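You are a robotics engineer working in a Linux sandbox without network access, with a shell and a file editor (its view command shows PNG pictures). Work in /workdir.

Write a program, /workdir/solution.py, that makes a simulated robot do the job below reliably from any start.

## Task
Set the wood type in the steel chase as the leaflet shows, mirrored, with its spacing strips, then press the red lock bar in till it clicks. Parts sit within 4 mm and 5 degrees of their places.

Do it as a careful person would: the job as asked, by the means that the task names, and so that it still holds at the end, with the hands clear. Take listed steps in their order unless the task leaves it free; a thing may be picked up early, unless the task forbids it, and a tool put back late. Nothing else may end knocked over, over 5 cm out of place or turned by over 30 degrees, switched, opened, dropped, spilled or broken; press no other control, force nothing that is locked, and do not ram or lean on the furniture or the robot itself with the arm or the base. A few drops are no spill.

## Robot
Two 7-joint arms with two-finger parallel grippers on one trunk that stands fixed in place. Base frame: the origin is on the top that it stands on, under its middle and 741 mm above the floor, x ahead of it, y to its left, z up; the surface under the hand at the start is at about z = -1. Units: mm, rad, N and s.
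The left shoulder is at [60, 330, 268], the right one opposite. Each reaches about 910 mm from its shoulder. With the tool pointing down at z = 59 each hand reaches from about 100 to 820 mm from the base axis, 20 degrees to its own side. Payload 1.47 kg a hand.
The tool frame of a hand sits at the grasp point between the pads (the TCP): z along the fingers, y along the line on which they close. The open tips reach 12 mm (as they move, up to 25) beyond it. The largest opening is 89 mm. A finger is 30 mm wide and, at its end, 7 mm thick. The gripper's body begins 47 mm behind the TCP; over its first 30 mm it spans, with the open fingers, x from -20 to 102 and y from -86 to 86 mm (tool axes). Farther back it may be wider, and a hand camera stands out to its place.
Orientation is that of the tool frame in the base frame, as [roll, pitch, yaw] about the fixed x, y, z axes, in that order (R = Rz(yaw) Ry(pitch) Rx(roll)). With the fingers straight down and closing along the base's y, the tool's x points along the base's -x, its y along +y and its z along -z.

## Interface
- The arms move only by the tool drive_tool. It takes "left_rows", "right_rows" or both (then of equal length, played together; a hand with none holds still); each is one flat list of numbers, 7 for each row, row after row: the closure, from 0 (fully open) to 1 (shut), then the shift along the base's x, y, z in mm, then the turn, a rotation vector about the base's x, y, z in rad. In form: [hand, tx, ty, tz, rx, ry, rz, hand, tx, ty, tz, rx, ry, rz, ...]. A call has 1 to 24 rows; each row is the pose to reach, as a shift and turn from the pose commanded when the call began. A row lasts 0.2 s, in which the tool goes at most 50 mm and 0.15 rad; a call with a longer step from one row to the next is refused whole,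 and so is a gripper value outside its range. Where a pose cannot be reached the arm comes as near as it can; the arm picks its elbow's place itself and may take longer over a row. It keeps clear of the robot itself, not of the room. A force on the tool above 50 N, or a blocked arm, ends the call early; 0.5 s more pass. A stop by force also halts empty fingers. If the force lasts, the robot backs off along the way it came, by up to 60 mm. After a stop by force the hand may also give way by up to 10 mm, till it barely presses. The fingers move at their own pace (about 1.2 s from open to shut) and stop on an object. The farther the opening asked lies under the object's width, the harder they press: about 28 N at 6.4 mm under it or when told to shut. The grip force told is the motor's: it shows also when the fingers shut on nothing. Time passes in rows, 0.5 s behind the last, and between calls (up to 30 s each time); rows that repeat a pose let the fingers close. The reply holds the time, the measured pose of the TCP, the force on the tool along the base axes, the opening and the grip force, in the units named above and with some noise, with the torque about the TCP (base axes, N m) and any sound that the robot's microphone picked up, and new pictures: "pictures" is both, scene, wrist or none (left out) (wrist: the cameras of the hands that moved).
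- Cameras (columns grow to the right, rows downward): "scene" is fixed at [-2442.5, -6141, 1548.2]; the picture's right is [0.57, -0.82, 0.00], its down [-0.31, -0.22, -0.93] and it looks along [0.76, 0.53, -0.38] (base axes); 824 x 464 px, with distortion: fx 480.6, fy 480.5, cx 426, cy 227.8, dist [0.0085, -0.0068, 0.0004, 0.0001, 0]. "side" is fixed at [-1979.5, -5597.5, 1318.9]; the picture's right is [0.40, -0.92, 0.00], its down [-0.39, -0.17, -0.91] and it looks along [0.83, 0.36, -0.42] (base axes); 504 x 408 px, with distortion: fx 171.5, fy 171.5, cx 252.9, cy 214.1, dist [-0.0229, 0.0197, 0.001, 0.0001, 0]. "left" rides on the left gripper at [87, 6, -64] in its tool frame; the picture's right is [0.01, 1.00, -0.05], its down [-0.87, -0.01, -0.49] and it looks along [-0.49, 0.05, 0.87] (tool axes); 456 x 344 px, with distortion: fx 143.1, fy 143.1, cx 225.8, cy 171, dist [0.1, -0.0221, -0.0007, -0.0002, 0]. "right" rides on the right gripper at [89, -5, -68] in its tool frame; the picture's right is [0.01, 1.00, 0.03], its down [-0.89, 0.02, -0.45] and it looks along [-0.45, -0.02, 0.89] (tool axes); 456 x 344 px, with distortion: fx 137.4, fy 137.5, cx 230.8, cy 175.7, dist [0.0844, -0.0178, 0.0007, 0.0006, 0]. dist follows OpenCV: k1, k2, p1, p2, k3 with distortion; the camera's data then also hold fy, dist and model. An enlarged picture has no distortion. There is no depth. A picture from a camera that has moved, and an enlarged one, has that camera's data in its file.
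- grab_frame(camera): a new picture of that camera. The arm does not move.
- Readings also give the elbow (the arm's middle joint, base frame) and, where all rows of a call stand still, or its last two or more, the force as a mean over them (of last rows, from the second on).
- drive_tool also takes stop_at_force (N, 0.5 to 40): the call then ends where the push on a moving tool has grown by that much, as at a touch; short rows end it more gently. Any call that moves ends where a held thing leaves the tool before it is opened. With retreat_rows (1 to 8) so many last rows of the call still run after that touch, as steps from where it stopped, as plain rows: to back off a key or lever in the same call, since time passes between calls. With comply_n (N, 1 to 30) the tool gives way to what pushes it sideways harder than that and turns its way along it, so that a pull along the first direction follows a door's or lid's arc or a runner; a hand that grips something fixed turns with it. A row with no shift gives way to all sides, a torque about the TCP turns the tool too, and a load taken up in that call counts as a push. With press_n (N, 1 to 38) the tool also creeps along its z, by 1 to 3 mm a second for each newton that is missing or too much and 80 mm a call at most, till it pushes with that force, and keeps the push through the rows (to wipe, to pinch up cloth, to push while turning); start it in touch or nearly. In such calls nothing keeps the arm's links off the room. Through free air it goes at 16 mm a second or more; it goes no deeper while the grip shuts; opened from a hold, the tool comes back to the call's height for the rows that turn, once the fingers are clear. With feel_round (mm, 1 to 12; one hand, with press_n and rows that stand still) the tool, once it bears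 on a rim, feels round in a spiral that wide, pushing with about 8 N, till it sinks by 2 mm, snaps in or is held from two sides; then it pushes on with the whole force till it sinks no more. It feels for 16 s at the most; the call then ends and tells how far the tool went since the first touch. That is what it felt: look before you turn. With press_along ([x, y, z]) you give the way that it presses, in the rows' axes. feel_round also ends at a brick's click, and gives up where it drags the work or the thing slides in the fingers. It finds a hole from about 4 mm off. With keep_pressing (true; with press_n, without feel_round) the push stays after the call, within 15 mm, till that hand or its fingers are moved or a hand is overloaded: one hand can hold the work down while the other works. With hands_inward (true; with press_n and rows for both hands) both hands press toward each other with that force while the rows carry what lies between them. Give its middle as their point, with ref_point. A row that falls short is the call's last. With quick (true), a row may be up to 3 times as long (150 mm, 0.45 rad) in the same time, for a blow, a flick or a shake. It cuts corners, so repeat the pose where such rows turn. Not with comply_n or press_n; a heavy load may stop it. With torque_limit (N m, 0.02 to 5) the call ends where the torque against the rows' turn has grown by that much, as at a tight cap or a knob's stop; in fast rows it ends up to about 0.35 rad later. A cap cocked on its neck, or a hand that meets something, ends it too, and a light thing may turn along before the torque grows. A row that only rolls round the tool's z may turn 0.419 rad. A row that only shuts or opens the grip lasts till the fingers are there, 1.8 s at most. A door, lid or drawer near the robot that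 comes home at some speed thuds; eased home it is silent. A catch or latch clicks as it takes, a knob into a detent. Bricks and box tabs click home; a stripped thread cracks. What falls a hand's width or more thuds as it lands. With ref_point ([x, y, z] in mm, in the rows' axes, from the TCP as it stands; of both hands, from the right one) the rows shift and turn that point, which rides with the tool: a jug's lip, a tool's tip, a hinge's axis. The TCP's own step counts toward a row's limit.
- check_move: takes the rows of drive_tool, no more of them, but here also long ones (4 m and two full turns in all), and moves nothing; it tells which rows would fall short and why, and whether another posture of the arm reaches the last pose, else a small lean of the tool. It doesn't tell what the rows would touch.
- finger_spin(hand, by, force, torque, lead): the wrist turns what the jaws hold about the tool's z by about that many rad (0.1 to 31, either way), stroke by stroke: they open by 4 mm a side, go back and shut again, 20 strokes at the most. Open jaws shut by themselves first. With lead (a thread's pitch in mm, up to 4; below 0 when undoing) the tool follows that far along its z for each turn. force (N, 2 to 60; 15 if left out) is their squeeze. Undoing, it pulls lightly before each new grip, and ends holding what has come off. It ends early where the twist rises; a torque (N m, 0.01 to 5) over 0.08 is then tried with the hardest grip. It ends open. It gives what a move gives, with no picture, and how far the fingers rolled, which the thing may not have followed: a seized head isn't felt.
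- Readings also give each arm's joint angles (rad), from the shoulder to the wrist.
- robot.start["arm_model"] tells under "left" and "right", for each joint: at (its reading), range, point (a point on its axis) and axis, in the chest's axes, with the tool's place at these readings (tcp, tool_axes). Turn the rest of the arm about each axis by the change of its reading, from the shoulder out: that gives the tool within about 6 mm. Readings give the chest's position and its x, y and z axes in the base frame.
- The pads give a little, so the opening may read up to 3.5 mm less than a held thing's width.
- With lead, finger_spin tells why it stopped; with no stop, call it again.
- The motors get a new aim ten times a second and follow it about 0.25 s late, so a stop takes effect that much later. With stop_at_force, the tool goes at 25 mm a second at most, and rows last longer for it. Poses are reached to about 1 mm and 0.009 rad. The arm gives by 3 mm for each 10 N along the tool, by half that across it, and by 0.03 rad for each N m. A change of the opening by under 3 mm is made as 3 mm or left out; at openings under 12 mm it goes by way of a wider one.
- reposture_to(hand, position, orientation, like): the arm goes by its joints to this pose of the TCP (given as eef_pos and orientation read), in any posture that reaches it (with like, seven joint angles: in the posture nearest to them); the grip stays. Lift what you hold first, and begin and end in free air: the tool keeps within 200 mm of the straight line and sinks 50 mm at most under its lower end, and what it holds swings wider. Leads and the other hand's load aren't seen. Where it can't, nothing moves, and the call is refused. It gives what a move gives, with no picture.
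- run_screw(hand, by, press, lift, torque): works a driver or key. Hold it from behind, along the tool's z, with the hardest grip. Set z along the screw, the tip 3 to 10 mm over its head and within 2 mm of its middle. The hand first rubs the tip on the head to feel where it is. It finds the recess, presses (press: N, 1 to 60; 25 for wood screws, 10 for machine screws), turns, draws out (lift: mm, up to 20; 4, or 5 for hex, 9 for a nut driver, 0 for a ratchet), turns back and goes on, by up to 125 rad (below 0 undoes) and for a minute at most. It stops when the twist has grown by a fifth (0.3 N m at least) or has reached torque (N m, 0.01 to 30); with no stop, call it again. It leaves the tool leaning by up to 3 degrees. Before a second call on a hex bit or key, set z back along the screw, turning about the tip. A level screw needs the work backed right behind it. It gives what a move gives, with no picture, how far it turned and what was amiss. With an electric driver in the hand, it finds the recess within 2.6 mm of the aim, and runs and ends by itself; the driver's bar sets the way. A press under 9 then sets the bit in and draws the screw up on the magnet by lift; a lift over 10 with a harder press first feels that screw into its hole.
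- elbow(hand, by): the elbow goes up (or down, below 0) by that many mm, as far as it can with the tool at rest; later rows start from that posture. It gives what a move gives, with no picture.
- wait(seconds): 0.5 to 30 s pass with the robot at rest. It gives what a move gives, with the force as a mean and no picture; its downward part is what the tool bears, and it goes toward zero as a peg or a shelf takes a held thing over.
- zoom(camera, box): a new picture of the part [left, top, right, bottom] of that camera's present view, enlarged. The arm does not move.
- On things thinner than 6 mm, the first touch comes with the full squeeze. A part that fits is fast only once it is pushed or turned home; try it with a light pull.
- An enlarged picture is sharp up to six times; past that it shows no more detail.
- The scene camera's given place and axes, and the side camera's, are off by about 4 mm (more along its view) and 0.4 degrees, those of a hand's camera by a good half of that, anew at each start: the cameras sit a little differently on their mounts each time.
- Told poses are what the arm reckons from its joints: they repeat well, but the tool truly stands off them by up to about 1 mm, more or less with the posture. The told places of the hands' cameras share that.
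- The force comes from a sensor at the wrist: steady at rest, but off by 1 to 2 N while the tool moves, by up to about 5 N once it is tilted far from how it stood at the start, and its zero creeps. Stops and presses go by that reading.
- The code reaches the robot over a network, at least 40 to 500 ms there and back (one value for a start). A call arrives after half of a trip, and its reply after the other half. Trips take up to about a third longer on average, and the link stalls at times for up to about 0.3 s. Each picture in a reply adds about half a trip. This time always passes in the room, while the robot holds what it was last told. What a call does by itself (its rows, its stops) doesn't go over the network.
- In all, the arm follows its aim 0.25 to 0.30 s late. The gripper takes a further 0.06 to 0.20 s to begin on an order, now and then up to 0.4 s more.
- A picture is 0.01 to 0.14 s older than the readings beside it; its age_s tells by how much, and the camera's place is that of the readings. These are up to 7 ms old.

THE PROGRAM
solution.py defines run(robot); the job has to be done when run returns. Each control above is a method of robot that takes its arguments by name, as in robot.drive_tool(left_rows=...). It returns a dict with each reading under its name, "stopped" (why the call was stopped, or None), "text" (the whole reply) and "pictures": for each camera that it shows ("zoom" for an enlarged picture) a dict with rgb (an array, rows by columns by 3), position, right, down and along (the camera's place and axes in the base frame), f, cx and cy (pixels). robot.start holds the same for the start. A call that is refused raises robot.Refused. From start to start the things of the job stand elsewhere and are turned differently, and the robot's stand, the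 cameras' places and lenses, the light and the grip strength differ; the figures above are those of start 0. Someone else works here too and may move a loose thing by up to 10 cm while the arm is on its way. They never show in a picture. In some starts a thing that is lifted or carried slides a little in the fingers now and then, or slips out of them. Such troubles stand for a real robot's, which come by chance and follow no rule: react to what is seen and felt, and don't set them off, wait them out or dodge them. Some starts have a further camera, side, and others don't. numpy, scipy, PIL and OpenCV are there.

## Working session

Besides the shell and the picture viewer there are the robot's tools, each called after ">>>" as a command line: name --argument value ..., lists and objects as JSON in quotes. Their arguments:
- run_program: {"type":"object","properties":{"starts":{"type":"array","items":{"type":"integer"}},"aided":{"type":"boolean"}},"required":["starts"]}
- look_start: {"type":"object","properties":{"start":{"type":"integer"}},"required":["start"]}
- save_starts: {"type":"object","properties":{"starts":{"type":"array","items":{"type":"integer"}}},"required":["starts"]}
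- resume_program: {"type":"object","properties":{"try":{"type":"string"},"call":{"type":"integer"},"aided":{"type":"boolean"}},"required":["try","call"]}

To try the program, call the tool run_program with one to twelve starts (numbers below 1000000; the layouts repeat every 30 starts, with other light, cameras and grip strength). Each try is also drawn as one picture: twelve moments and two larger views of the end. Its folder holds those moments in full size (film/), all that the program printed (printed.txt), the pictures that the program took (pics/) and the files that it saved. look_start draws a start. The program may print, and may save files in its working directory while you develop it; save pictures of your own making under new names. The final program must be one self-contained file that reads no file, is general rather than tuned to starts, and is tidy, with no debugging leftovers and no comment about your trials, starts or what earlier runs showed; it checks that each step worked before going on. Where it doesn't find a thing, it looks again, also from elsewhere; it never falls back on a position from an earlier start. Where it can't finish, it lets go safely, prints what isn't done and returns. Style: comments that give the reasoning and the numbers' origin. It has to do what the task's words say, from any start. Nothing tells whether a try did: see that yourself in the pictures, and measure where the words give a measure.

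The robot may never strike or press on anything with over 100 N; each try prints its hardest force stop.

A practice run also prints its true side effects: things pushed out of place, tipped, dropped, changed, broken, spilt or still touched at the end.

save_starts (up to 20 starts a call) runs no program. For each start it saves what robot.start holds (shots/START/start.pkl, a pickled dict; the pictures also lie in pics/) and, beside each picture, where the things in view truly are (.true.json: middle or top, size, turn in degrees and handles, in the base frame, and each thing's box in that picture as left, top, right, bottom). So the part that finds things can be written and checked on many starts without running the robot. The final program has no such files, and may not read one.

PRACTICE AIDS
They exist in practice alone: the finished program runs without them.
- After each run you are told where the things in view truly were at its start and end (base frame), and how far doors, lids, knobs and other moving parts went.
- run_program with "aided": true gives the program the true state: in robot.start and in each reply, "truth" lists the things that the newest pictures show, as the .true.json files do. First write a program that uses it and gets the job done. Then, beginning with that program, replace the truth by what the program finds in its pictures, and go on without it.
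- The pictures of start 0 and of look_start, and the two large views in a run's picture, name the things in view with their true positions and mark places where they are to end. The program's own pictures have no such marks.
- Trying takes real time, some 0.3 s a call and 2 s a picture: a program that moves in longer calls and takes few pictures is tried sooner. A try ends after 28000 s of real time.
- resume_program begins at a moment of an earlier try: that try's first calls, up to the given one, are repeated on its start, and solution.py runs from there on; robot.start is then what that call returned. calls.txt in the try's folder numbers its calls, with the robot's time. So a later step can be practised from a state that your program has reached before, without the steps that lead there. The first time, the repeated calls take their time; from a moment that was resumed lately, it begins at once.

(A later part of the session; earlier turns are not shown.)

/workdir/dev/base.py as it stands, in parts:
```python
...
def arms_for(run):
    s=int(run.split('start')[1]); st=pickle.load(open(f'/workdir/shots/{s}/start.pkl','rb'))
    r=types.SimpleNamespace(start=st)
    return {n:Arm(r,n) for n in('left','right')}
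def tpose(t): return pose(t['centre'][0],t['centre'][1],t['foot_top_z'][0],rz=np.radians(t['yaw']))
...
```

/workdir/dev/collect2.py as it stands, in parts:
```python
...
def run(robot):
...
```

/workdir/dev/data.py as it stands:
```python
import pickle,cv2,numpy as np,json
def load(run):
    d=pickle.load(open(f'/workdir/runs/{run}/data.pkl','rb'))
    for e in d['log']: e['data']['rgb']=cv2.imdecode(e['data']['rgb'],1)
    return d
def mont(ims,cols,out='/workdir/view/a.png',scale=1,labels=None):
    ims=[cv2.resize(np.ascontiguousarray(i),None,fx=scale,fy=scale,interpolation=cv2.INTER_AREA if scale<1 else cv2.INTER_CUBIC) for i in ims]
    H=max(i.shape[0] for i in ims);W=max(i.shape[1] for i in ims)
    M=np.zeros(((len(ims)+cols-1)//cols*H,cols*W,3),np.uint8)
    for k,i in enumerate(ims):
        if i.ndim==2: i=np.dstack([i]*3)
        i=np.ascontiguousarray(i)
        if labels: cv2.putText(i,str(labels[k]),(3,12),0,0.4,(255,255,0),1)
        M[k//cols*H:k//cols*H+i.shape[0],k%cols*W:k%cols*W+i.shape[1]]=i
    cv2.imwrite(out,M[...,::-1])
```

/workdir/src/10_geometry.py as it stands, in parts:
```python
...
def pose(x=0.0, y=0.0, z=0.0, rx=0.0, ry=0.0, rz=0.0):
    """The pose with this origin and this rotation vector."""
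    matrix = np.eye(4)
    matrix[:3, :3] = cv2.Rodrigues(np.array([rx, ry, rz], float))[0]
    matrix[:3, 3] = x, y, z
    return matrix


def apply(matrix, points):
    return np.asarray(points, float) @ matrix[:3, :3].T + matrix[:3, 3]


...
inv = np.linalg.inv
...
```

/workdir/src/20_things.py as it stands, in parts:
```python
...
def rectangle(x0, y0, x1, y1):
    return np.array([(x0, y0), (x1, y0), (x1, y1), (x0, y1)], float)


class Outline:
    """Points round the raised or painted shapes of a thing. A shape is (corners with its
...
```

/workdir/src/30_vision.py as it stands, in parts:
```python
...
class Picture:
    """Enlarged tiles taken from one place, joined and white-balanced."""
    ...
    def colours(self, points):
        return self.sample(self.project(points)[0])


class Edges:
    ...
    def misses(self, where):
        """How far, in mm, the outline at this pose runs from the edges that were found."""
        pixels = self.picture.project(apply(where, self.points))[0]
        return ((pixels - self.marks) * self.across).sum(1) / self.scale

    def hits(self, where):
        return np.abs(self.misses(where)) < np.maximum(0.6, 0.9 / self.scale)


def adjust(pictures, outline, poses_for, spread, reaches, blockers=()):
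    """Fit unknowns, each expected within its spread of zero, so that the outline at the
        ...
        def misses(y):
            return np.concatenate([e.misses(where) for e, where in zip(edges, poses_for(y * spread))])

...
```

View /workdir/view/a.png

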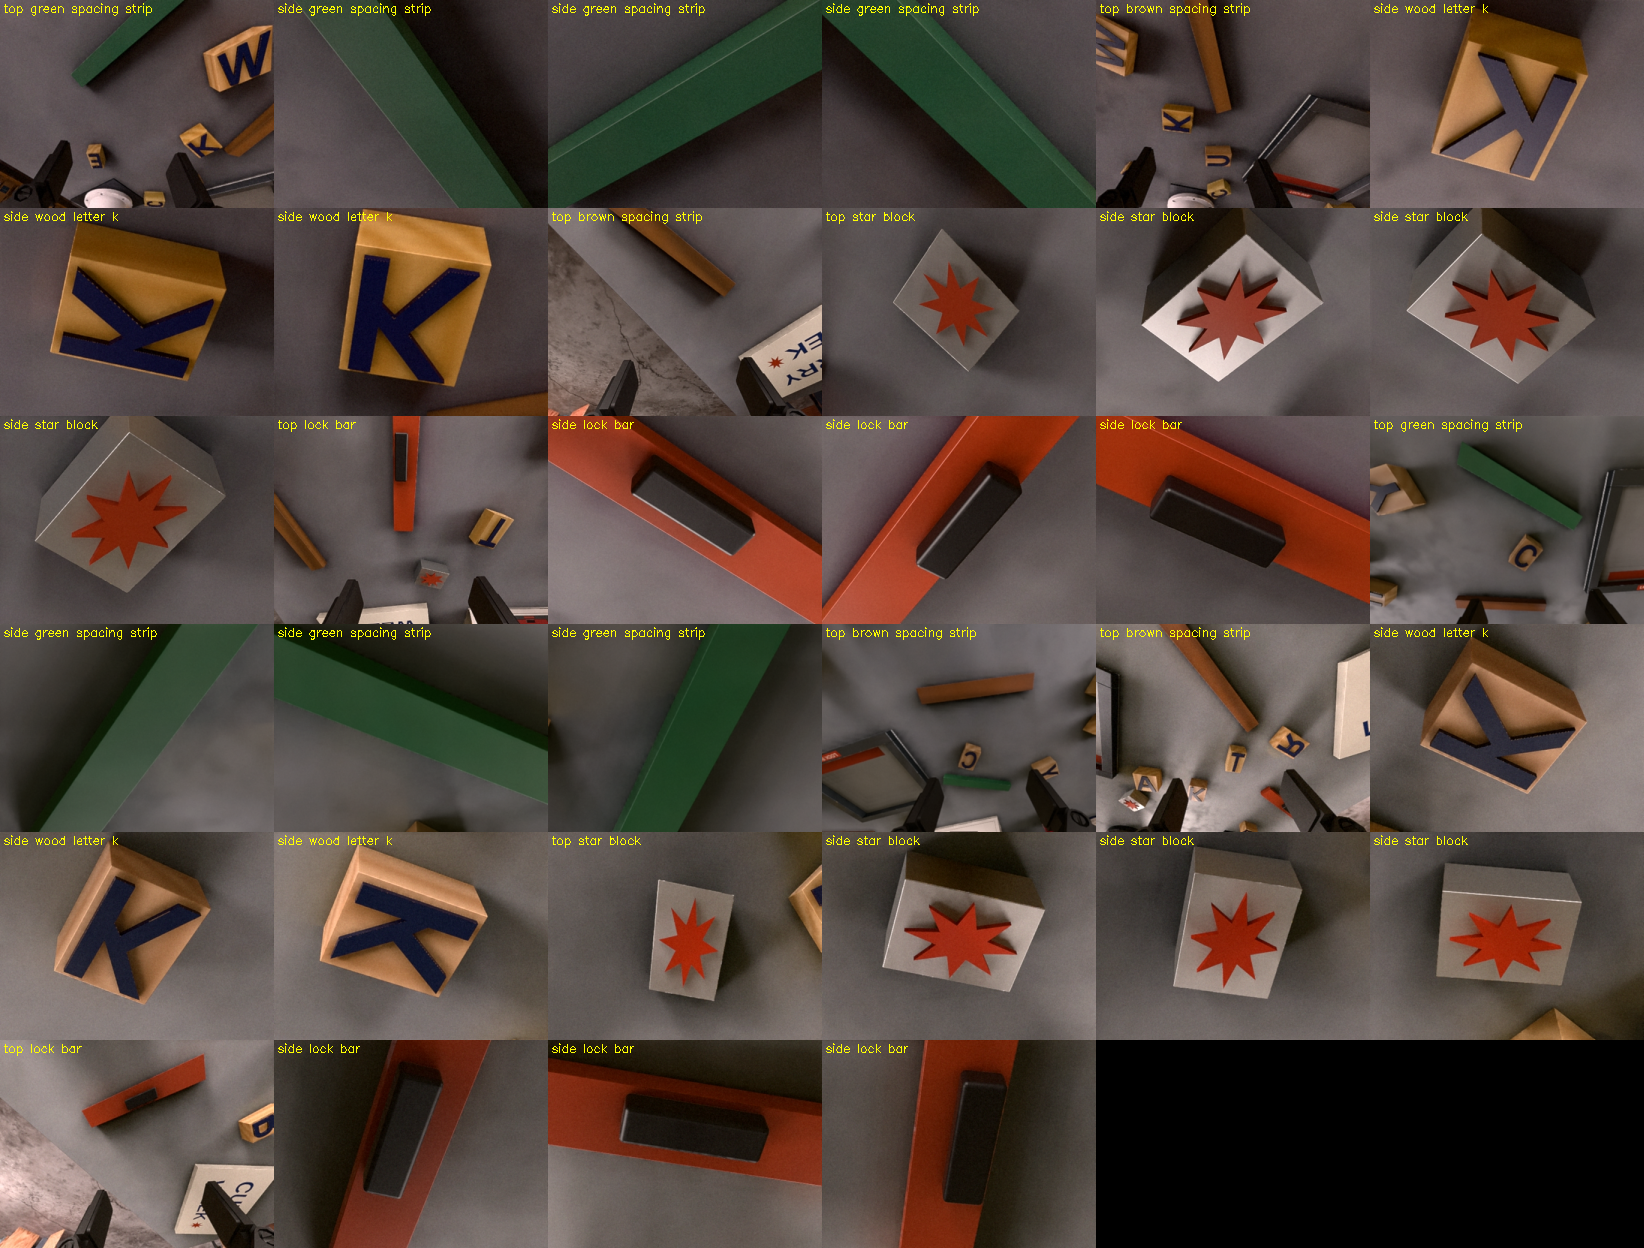

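```bash
cd /workdir/dev && cat > t3.py <<'EOF'
from base import *
ims=[];lab=[]
for run in('008_start9','008_start18','009_start1','009_start7','009_start12','009_start15','009_start20','009_start22'):
    d=load(run);A=arms_for(run)
    L=[e for e in d['log'] if e['tag']=='chase']
    print(run,len(L),[round(e['tool'][2,3]) for e in L])
    for e in L[:3:2]:
        ims.append(e['data']['rgb']);lab.append(run)
mont(ims,4,scale=.95,labels=lab)
EOF
python t3.py
```

```text
008_start9 6 [150, 150, 150, 151, 150, 150]
008_start18 6 [149, 150, 150, 150, 151, 150]
009_start1 6 [110, 110, 110, 110, 110, 110]
009_start7 6 [110, 110, 110, 110, 110, 110]
009_start12 6 [110, 110, 110, 110, 110, 110]
009_start15 6 [110, 110, 110, 110, 110, 110]
009_start20 6 [110, 110, 110, 111, 110, 110]
009_start22 6 [110, 110, 110, 111, 110, 110]
```

View /workdir/view/a.png

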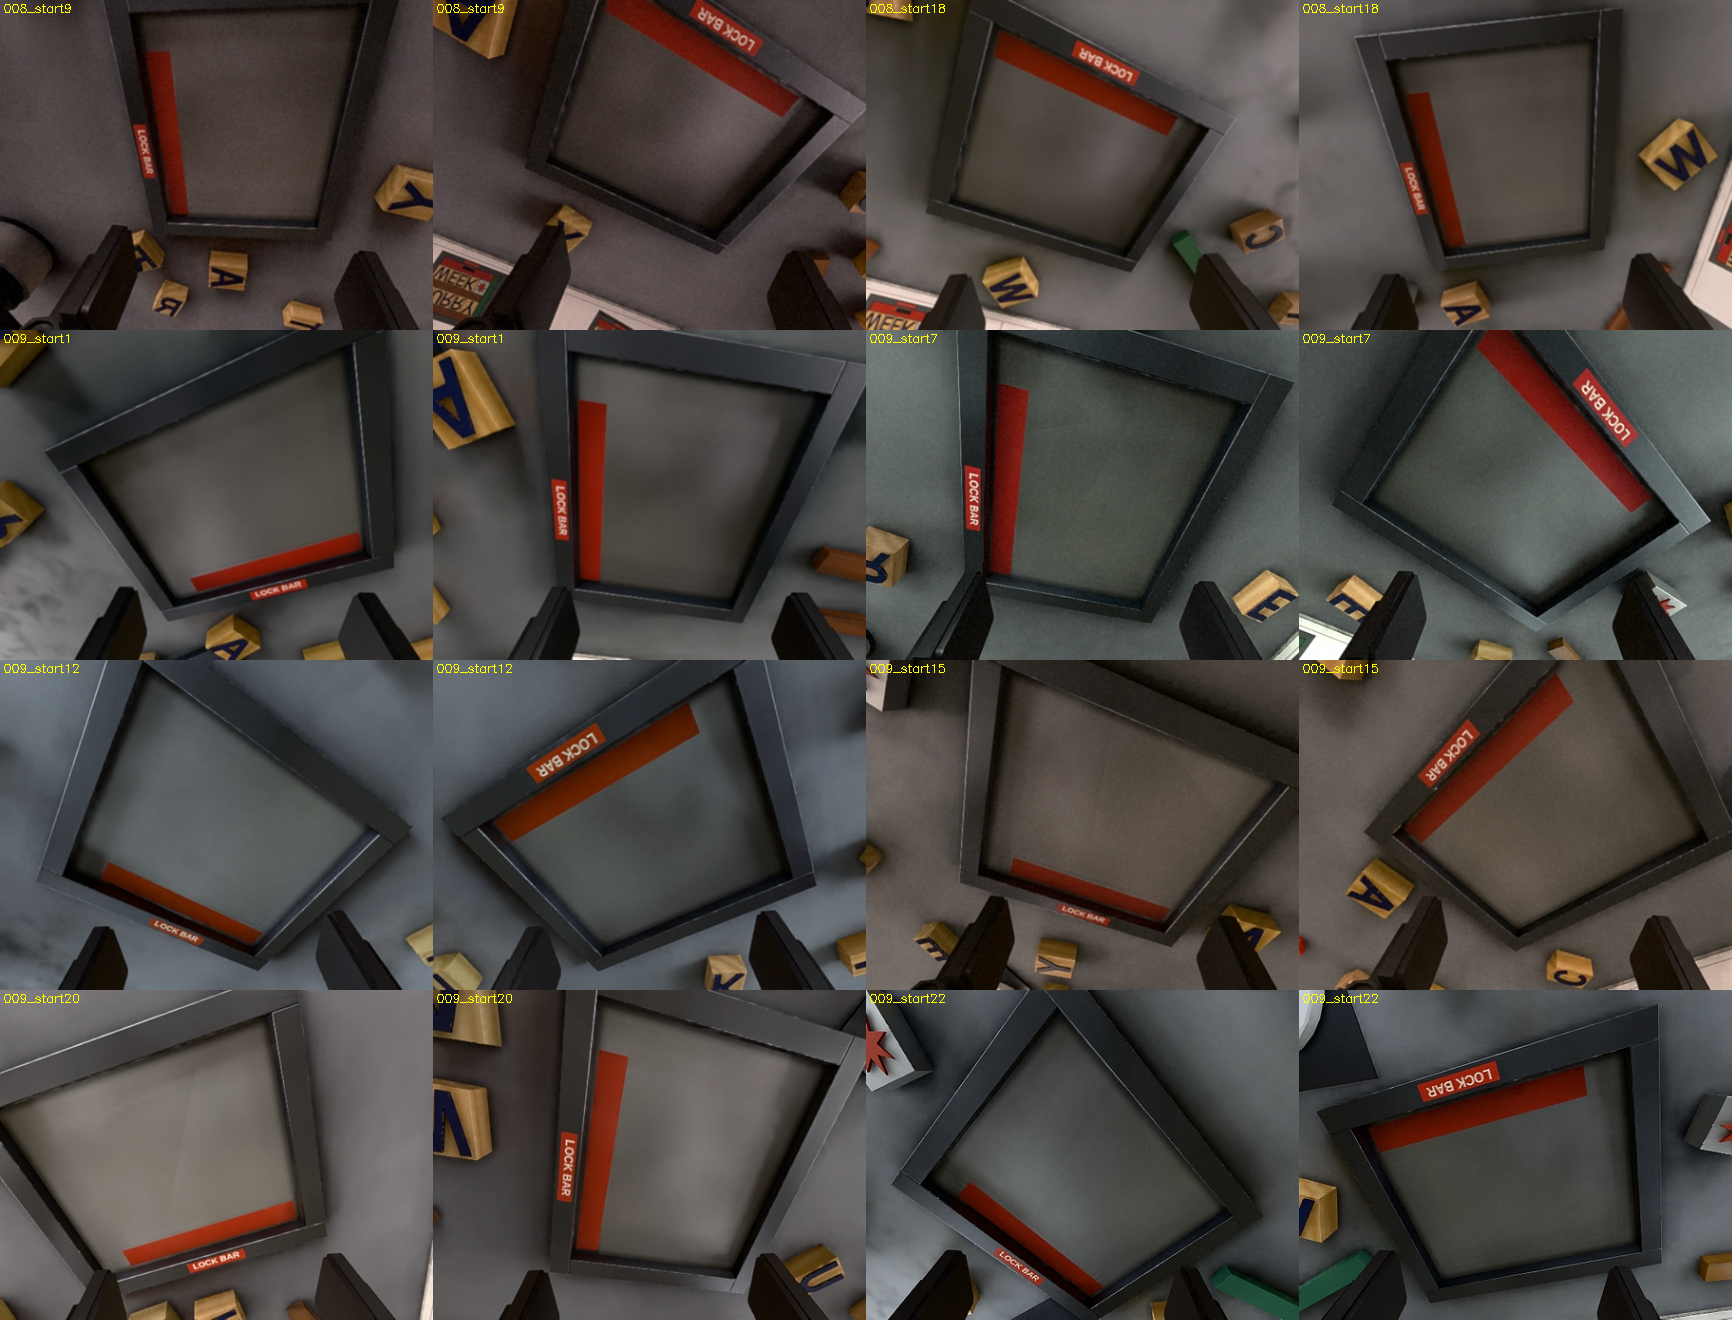

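```bash
cd /workdir/dev && cat > t4.py <<'EOF'
from base import *
def chase_outline(p):
    return Outline((rectangle(-106,-91,106,91),0,16,DARK,0),(rectangle(-90,-75,90,75)[::-1],4,16,DARK,1),
      (rectangle(*p[:4]),p[8],p[8],RED,2),(rectangle(*p[4:8]),p[9],p[9],RED,3))
p=np.array([-66,-72,86,-54,-15,-88,35,-78,4.2,16.2])
if len(sys.argv)>1: p=np.array(eval(sys.argv[1]),float)
for run in('008_start9','008_start18','009_start1','009_start7','009_start12','009_start15','009_start20','009_start22'):
    d=load(run);A=arms_for(run)
    T=[t for t in d['truth'] if 'chase' in t['name']]
    for an,arm in A.items():
        pics=[Picture([e['data']],arm) for e in d['log'] if e['tag']=='chase' and e['arm']==an]
        if not pics: continue
        o=chase_outline(p)
        best=None
        for t in T:
            g=tpose(t)
            def pf(x):
                w=g@pose(*x[:6]); m=inv(pose(*x[6:]))
                return [q.told@m@inv(q.told)@w for q in pics]
            x,E=adjust(pics,o,pf,[5,5,3,.003,.003,.05,2.5,2.5,4,.005,.005,.005],(8,5,3,2,1.5,1))
            n=sum(e.hits(w).sum() for e,w in zip(E,pf(x)))
            if best is None or n>best[0]: best=n,x,E,pf(x)
        n,x,E,W=best
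        P=np.concatenate([e.points for e in E]);G=np.concatenate([e.groups for e in E]);M=np.concatenate([e.misses(w) for e,w in zip(E,W)])
        out=[]
        for g_,r in((0,(-106,-91,106,91)),(1,(-90,-75,90,75)),(2,p[:4]),(3,p[4:8])):
            for k in range(4):
                s=(G==g_)&(abs(P[:,k%2]-r[k])<1e-6)
                out.append(np.median(M[s]) if s.any() else np.nan)
        print(run[4:],an[0],len(T),x[:3],x[3:6]*1e3,x[6:9],x[9:]*1e3,round(n/sum(e.count for e in E),2));print('      ',np.array(out))
EOF
python t4.py
```

```text
start9 l 1 [ 1.91  0.59 -0.16] [-2.72  1.68  5.44] [-1.68  0.17  0.56] [-3.59 -3.69 -1.37] 0.61
       [-0.12  0.52 -0.79  0.2  -0.62 -0.61  2.18  0.16 -1.03 -0.05  0.6   0.03 -1.15 -0.53  0.72 -0.18]
start9 r 1 [ 2.23 -0.04 -1.64] [ 0.44 -3.29  9.04] [0.38 2.29 0.18] [-2.23 -6.24 -3.35] 0.62
       [-0.    0.68 -0.87 -0.01 -0.77 -0.54 -0.54 -0.08 -0.89 -0.02  0.63  0.   -1.01 -0.29  0.56 -0.23]
start18 l 1 [1.01 0.68 1.34] [-4.13  3.43  0.77] [-1.61 -2.32 -1.16] [-11.31   0.36   0.08] 0.63
       [ 0.25  0.86 -0.41 -0.38  0.56 -0.75  2.1  -0.01 -0.61 -0.14  0.93  0.22 -0.84 -0.53  0.46 -0.09]
start18 r 1 [ 1.21  0.09 -1.12] [-2.16  0.27 -1.95] [0.86 1.75 1.03] [-4.88  1.83  0.66] 0.68
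       [ 0.09  0.69 -0.42 -0.12 -0.4  -0.8   0.01 -0.05 -0.74 -0.14  0.21  0.13 -0.7  -0.4   0.12 -0.13]
start1 l 1 [-0.23  0.73 -0.01] [ 2.71  2.79 -0.22] [-1.01 -0.34 -0.32] [-1.84  0.99  1.12] 0.72
       [ 0.08 -0.02 -0.56  0.23  0.65 -0.   -0.19  0.17 -0.58 -0.02 -0.34 -0.24 -0.45 -0.42 -0.03 -0.27]
start1 r 1 [ 0.93  0.71 -1.36] [ 1.85  0.39 -2.26] [ 0.65  1.1  -1.3 ] [-3.27  3.87  1.76] 0.73
       [-0.02  0.01 -0.32  0.3   0.57 -0.05 -0.03  0.01 -0.48 -0.03 -0.36 -0.23 -0.37 -0.3  -0.22 -0.25]
start7 l 1 [ 0.57  0.63 -0.74] [-3.59  3.16  3.12] [ 0.28  0.47 -0.87] [ 1.85 -2.43 -1.75] 0.66
       [ 0.17  0.71  0.05 -0.04 -0.02 -1.52 -0.34 -0.01 -0.22 -0.09 -0.08  0.01 -0.28 -0.28 -0.06  0.01]
start7 r 1 [1.64 0.81 1.37] [-6.59  2.53 -0.23] [ 0.77 -1.34  0.61] [-14.29  -0.24   0.74] 0.56
       [ 0.26  0.8   0.05 -0.4  -0.3  -1.3  -0.12 -0.2  -0.7  -0.41  1.47  0.23 -0.95 -0.51  0.93 -0.06]
start12 l 1 [ 1.32  0.87 -0.25] [ -1.61   2.42 -13.27] [ 3.3  -0.64 -1.16] [-2.33  3.26  0.02] 0.73
       [ 0.08  0.61 -0.79  0.25 -0.07 -0.   -0.18  0.28 -0.33 -0.02  0.19  0.02 -0.51 -0.23  0.24 -0.06]
start12 r 1 [ 0.91  0.63 -1.36] [-3.57  2.99 -5.22] [ 0.88 -0.34 -3.14] [0.98 2.4  1.27] 0.77
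       [ 0.17  0.55 -0.8   0.2   0.2   0.16 -0.1   0.29 -0.29  0.01  0.18 -0.   -0.37 -0.19  0.02 -0.05]
start15 l 1 [ 0.06  0.14 -2.55] [ -2.89   4.29 -11.08] [-0.89 -0.14 -5.52] [ 4.61 -0.1  -0.53] 0.78
       [ 0.21  0.43  0.18  0.19 -0.19  0.14  0.14  0.3  -0.34  0.01  0.26  0.02 -0.45 -0.36  0.25 -0.02]
start15 r 1 [ 0.46  0.56 -1.53] [-2.53  1.26 -7.33] [-1.54  2.59  1.69] [0.94 2.59 2.43] 0.73
       [ 0.57  0.45 -0.87  0.22  0.64 -0.02 -0.11  0.21  0.01  0.    0.05  0.15 -0.25 -0.29 -0.01 -0.03]
start20 l 1 [ 0.43  0.19 -2.47] [-1.61  1.35 -1.25] [ 0.46  2.47 -2.21] [ 2.95 -1.9  -0.81] 0.66
       [ 1.07 -1.28  0.3   0.88  0.09 -0.22  0.01  0.05  0.13 -0.02 -0.16  0.   -0.14 -0.05 -0.06 -0.24]
start20 r 1 [-1.07 -0.58 -1.55] [-0.79 -3.2  11.37] [-0.74  1.34 -0.06] [ 3.17 -2.59 -1.53] 0.69
       [ 0.46 -1.07  0.08  0.68  0.46 -0.51 -0.31  0.24 -0.04 -0.01 -0.45 -0.22 -0.21 -0.33 -0.35 -0.28]
start22 l 1 [ 0.74 -0.67 -2.08] [ -4.5   1.8 -10.8] [-0.1   2.54 -0.93] [0.53 6.07 2.86] 0.73
       [ 0.6   0.69 -0.03  0.07  0.46 -1.28  0.11  0.14 -0.17 -0.16  0.14  0.16 -0.19 -0.19  0.14 -0.01]
start22 r 1 [ 1.24 -0.01  0.32] [-8.61  0.96 -5.84] [-2.16 -0.42  1.14] [-1.11  1.67  2.11] 0.71
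       [ 0.62  1.03  0.27 -0.65  0.3  -0.88  0.07  0.   -0.31 -0.15  0.05  0.02 -0.3  -0.23 -0.2  -0.15]
```

```bash
cd /workdir/dev && cat > t5.py <<'EOF'
from base import *
def chase_outline(p):
    return Outline((rectangle(*p[:4]),p[8],p[8],RED,2),(rectangle(*p[4:8]),p[9],p[9],RED,3))
p=np.array([-66,-72,86,-54,-15,-88,35,-78,4.2,16.2])
ims=[];prof=[]
for run in('008_start9','008_start18','009_start1','009_start7','009_start12','009_start15','009_start20','009_start22'):
    d=load(run);A=arms_for(run)
    T=[t for t in d['truth'] if 'chase' in t['name']]
    for an,arm in A.items():
        pics=[Picture([e['data']],arm) for e in d['log'] if e['tag']=='chase' and e['arm']==an]
        o=chase_outline(p)
        g=tpose(T[0])
        def pf(x):
            w=g@pose(*x[:6]); m=inv(pose(*x[6:]))
            return [q.told@m@inv(q.told)@w for q in pics]
        x,E=adjust(pics,o,pf,[5,5,1,.001,.001,.05,2.5,2.5,4,.005,.005,.005],(8,5,3,2,1.5,1))
        W=pf(x);n=sum(e.hits(w).sum() for e,w in zip(E,W))
        P=np.concatenate([e.points for e in E]);G=np.concatenate([e.groups for e in E]);M=np.concatenate([e.misses(w) for e,w in zip(E,W)])
        out=[]
        for g_,r in((2,p[:4]),(3,p[4:8])):
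            for k in range(4):
                s=(G==g_)&(abs(P[:,k%2]-r[k])<1e-6)
                out.append(np.median(M[s]) if s.any() else np.nan)
        print(run[4:],an[0],x[:3],x[3:6]*1e3,x[6:9],x[9:]*1e3,round(n/sum(e.count for e in E),2),np.array(out),round(np.median(abs(M)),2))
        for q,w in zip(pics,W):
            f=Fit([q],o,w,(1,1,1,.002,.002,.01),(1,1))
            s=5;X,Y=np.meshgrid((np.arange(1150)-574.5)/s,(499.5-np.arange(1000))/s)
            rgb=q.colours(apply(f.where,np.stack([X,Y,0*X+16],-1)))
            L=np.log(rgb.mean(2)+5)
            prof.append(np.hypot(*np.gradient(L)))
G=np.nanmean(prof,0)
mont([np.clip(np.nan_to_num(G)*4000,0,255).astype(np.uint8)],1)
def peaks(v,c):
    from scipy.signal import find_peaks
    i,_=find_peaks(v,prominence=v.max()*.15); return c[i]
print(peaks(np.nanmean(G[250:700],0),X[0]),peaks(np.nanmean(G[:,250:450],1),Y[:,0]))
EOF
python t5.py 2>&1 | grep -v Warn
```

```text
start9 l [ 0.67  0.65 -0.01] [-0.13 -0.16  5.95] [-2.09  0.35  1.22] [-1.57 -2.23 -0.39] 1.0 [ 0.04 -0.    0.01  0.   -0.26 -0.28 -0.01 -0.3 ] 0.17
start9 r [ 1.29 -0.   -0.27] [-0.06 -0.41  7.12] [-1.08  3.29 -0.5 ] [-0.09 -0.6   0.29] 1.0 [ 0.02  0.01 -0.01 -0.   -0.25 -0.27 -0.19 -0.31] 0.13
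start18 l [-0.01  0.39  0.05] [-0.07  0.02  3.93] [-1.57 -0.42 -0.13] [-0.7   0.2   0.76] 1.0 [ 0.01  0.01  0.01  0.01 -0.26 -0.28 -0.17 -0.36] 0.04
start18 r [ 0.54  0.06 -0.13] [-0.08 -0.11 -1.13] [1.74 2.43 0.73] [-3.04 -0.35 -0.78] 1.0 [ 0.02  0.01  0.    0.   -0.2  -0.28 -0.22 -0.28] 0.2
start1 l [-0.49  1.36  0.1 ] [-0.16  0.08 -1.43] [-1.41 -0.57  1.12] [-2.72  3.5   3.01] 0.99 [ 0.01 -0.02  0.03 -0.02 -0.19 -0.22 -0.15 -0.37] 0.17
start1 r [ 0.73  1.32 -0.2 ] [-0.13 -0.15 -2.57] [ 0.98  1.91 -0.83] [-1.66  3.07  1.4 ] 1.0 [ 0.03 -0.02  0.02 -0.02 -0.19 -0.22 -0.02 -0.27] 0.04
start7 l [ 0.17  0.69 -0.11] [-0.1   0.07  5.13] [-0.04  1.05 -0.7 ] [ 3.93 -0.8  -0.41] 1.0 [ 0.03 -0.01  0.19 -0.01 -0.05 -0.19 -0.19 -0.17] 0.04
start7 r [0.18 0.35 0.03] [-0.19 -0.08  3.69] [0.28 0.66 1.33] [0.54 3.27 1.73] 1.0 [ 0.04 -0.02  0.02 -0.02 -0.2  -0.26 -0.15 -0.38] 0.19
start12 l [0.74 0.93 0.02] [ -0.13   0.05 -11.69] [ 3.26 -0.99 -0.9 ] [-4.11  4.11  0.58] 1.0 [ 0.05  0.    0.03  0.   -0.21 -0.22 -0.18 -0.2 ] 0.02
start12 r [ 0.44  0.69 -0.2 ] [-0.09  0.06 -3.34] [ 0.77  0.03 -3.65] [0.39 3.34 1.96] 1.0 [ 0.02  0.    0.02  0.01 -0.04 -0.17 -0.05 -0.18] 0.03
start15 l [-0.49  0.21 -0.35] [-0.01  0.26 -8.08] [-0.59 -0.11 -6.83] [-0.33 -1.59 -1.05] 1.0 [ 0.02  0.02  0.03  0.01 -0.02 -0.2  -0.18 -0.18] 0.04
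start15 r [ 0.27  0.5  -0.19] [-0.04  0.12 -5.34] [-1.67  2.31  0.81] [-3.4   3.3   3.16] 1.0 [ 0.01  0.02  0.03  0.   -0.19 -0.17 -0.14 -0.16] 0.04
start20 l [ 0.6   0.29 -0.39] [-0.1  -0.31 -2.62] [ 0.42  2.76 -3.79] [ 0.48 -1.02 -0.59] 1.0 [ 0.22 -0.01 -0.    0.   -0.24 -0.18 -0.01 -0.24] 0.02
start20 r [-0.47 -0.12 -0.15] [-0.17 -0.02  4.59] [-1.65  1.3  -0.22] [0.4  0.99 1.27] 1.0 [ 0.01 -0.01 -0.   -0.01 -0.16 -0.22 -0.17 -0.26] 0.03
start22 l [ 0.41 -0.79 -0.34] [-0.12  0.21 -8.06] [ 0.22  3.03 -2.09] [0.67 5.39 2.12] 1.0 [ 0.01 -0.    0.24 -0.   -0.02 -0.03 -0.   -0.05] 0.02
start22 r [0.94 0.12 0.21] [-0.21  0.15 -2.91] [-1.65 -1.17  1.98] [-2.4  -0.16  0.57] 1.0 [ 0.01 -0.01  0.1  -0.01 -0.01 -0.16 -0.14 -0.33] 0.07
[-105.9 -105.1  -89.9   89.1   90.5  105.7] [ 90.3  74.1 -74.7 -91.1]
```

View /workdir/view/a.png

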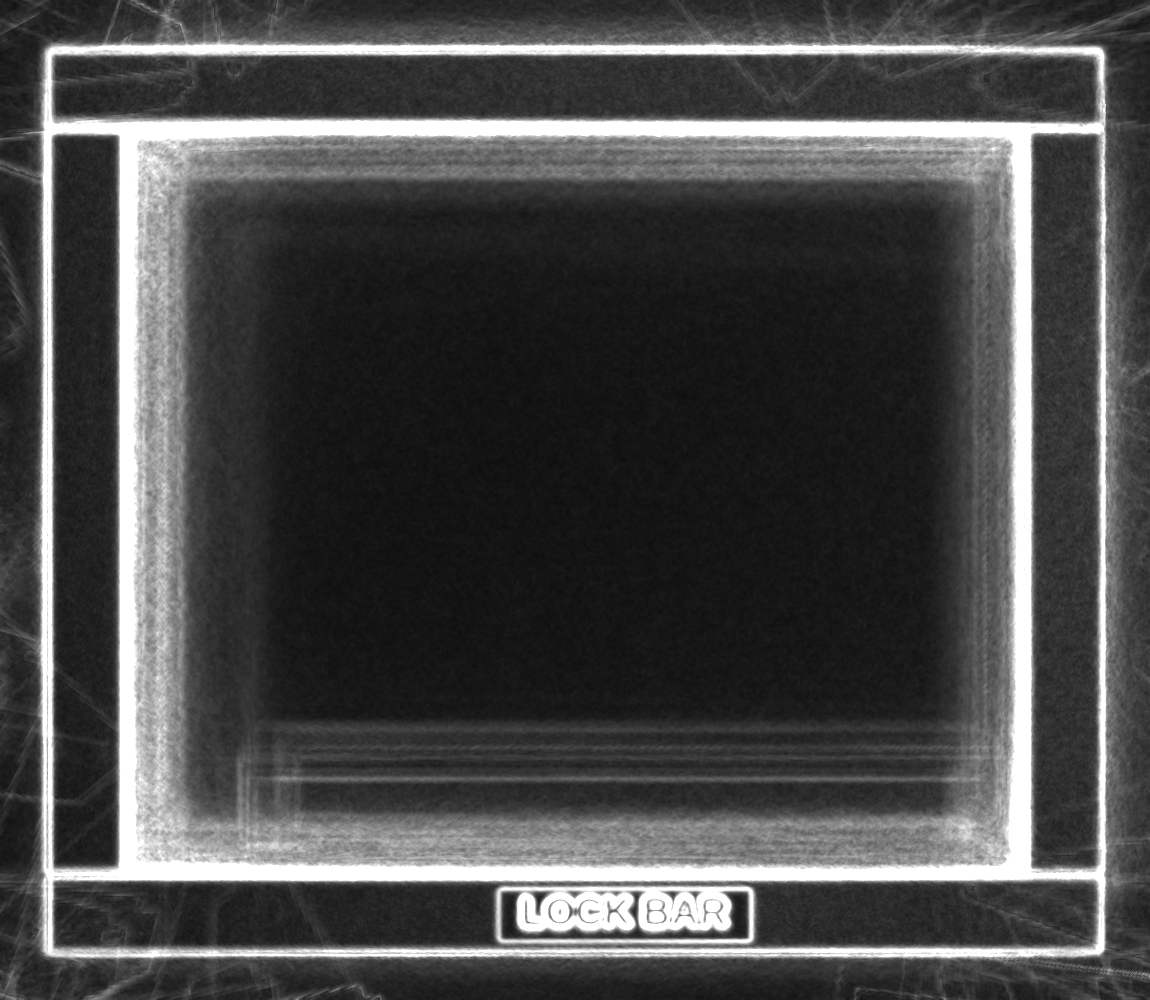

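```bash
cd /workdir/dev && cat >> base.py <<'EOF'
def survey_pics(run):
    d=load(run);A=arms_for(run)
    L=[e for e in d['log'] if e['tag']=='survey']
    return [Picture([a['data'],b['data']],A[a['arm']]) for a,b in zip(L[::2],L[1::2])],d['truth'],A
def u8(rgb,g=1.3): return np.clip(np.nan_to_num(rgb)*g,0,255).astype(np.uint8)
EOF
cat > t6.py <<'EOF'
from base import *
pics,T,A=survey_pics(sys.argv[1])
mont([u8(p.rgb) for p in pics],3,scale=.62,labels=range(99))
EOF
python t6.py 009_start22
```

```text
(no output)
```

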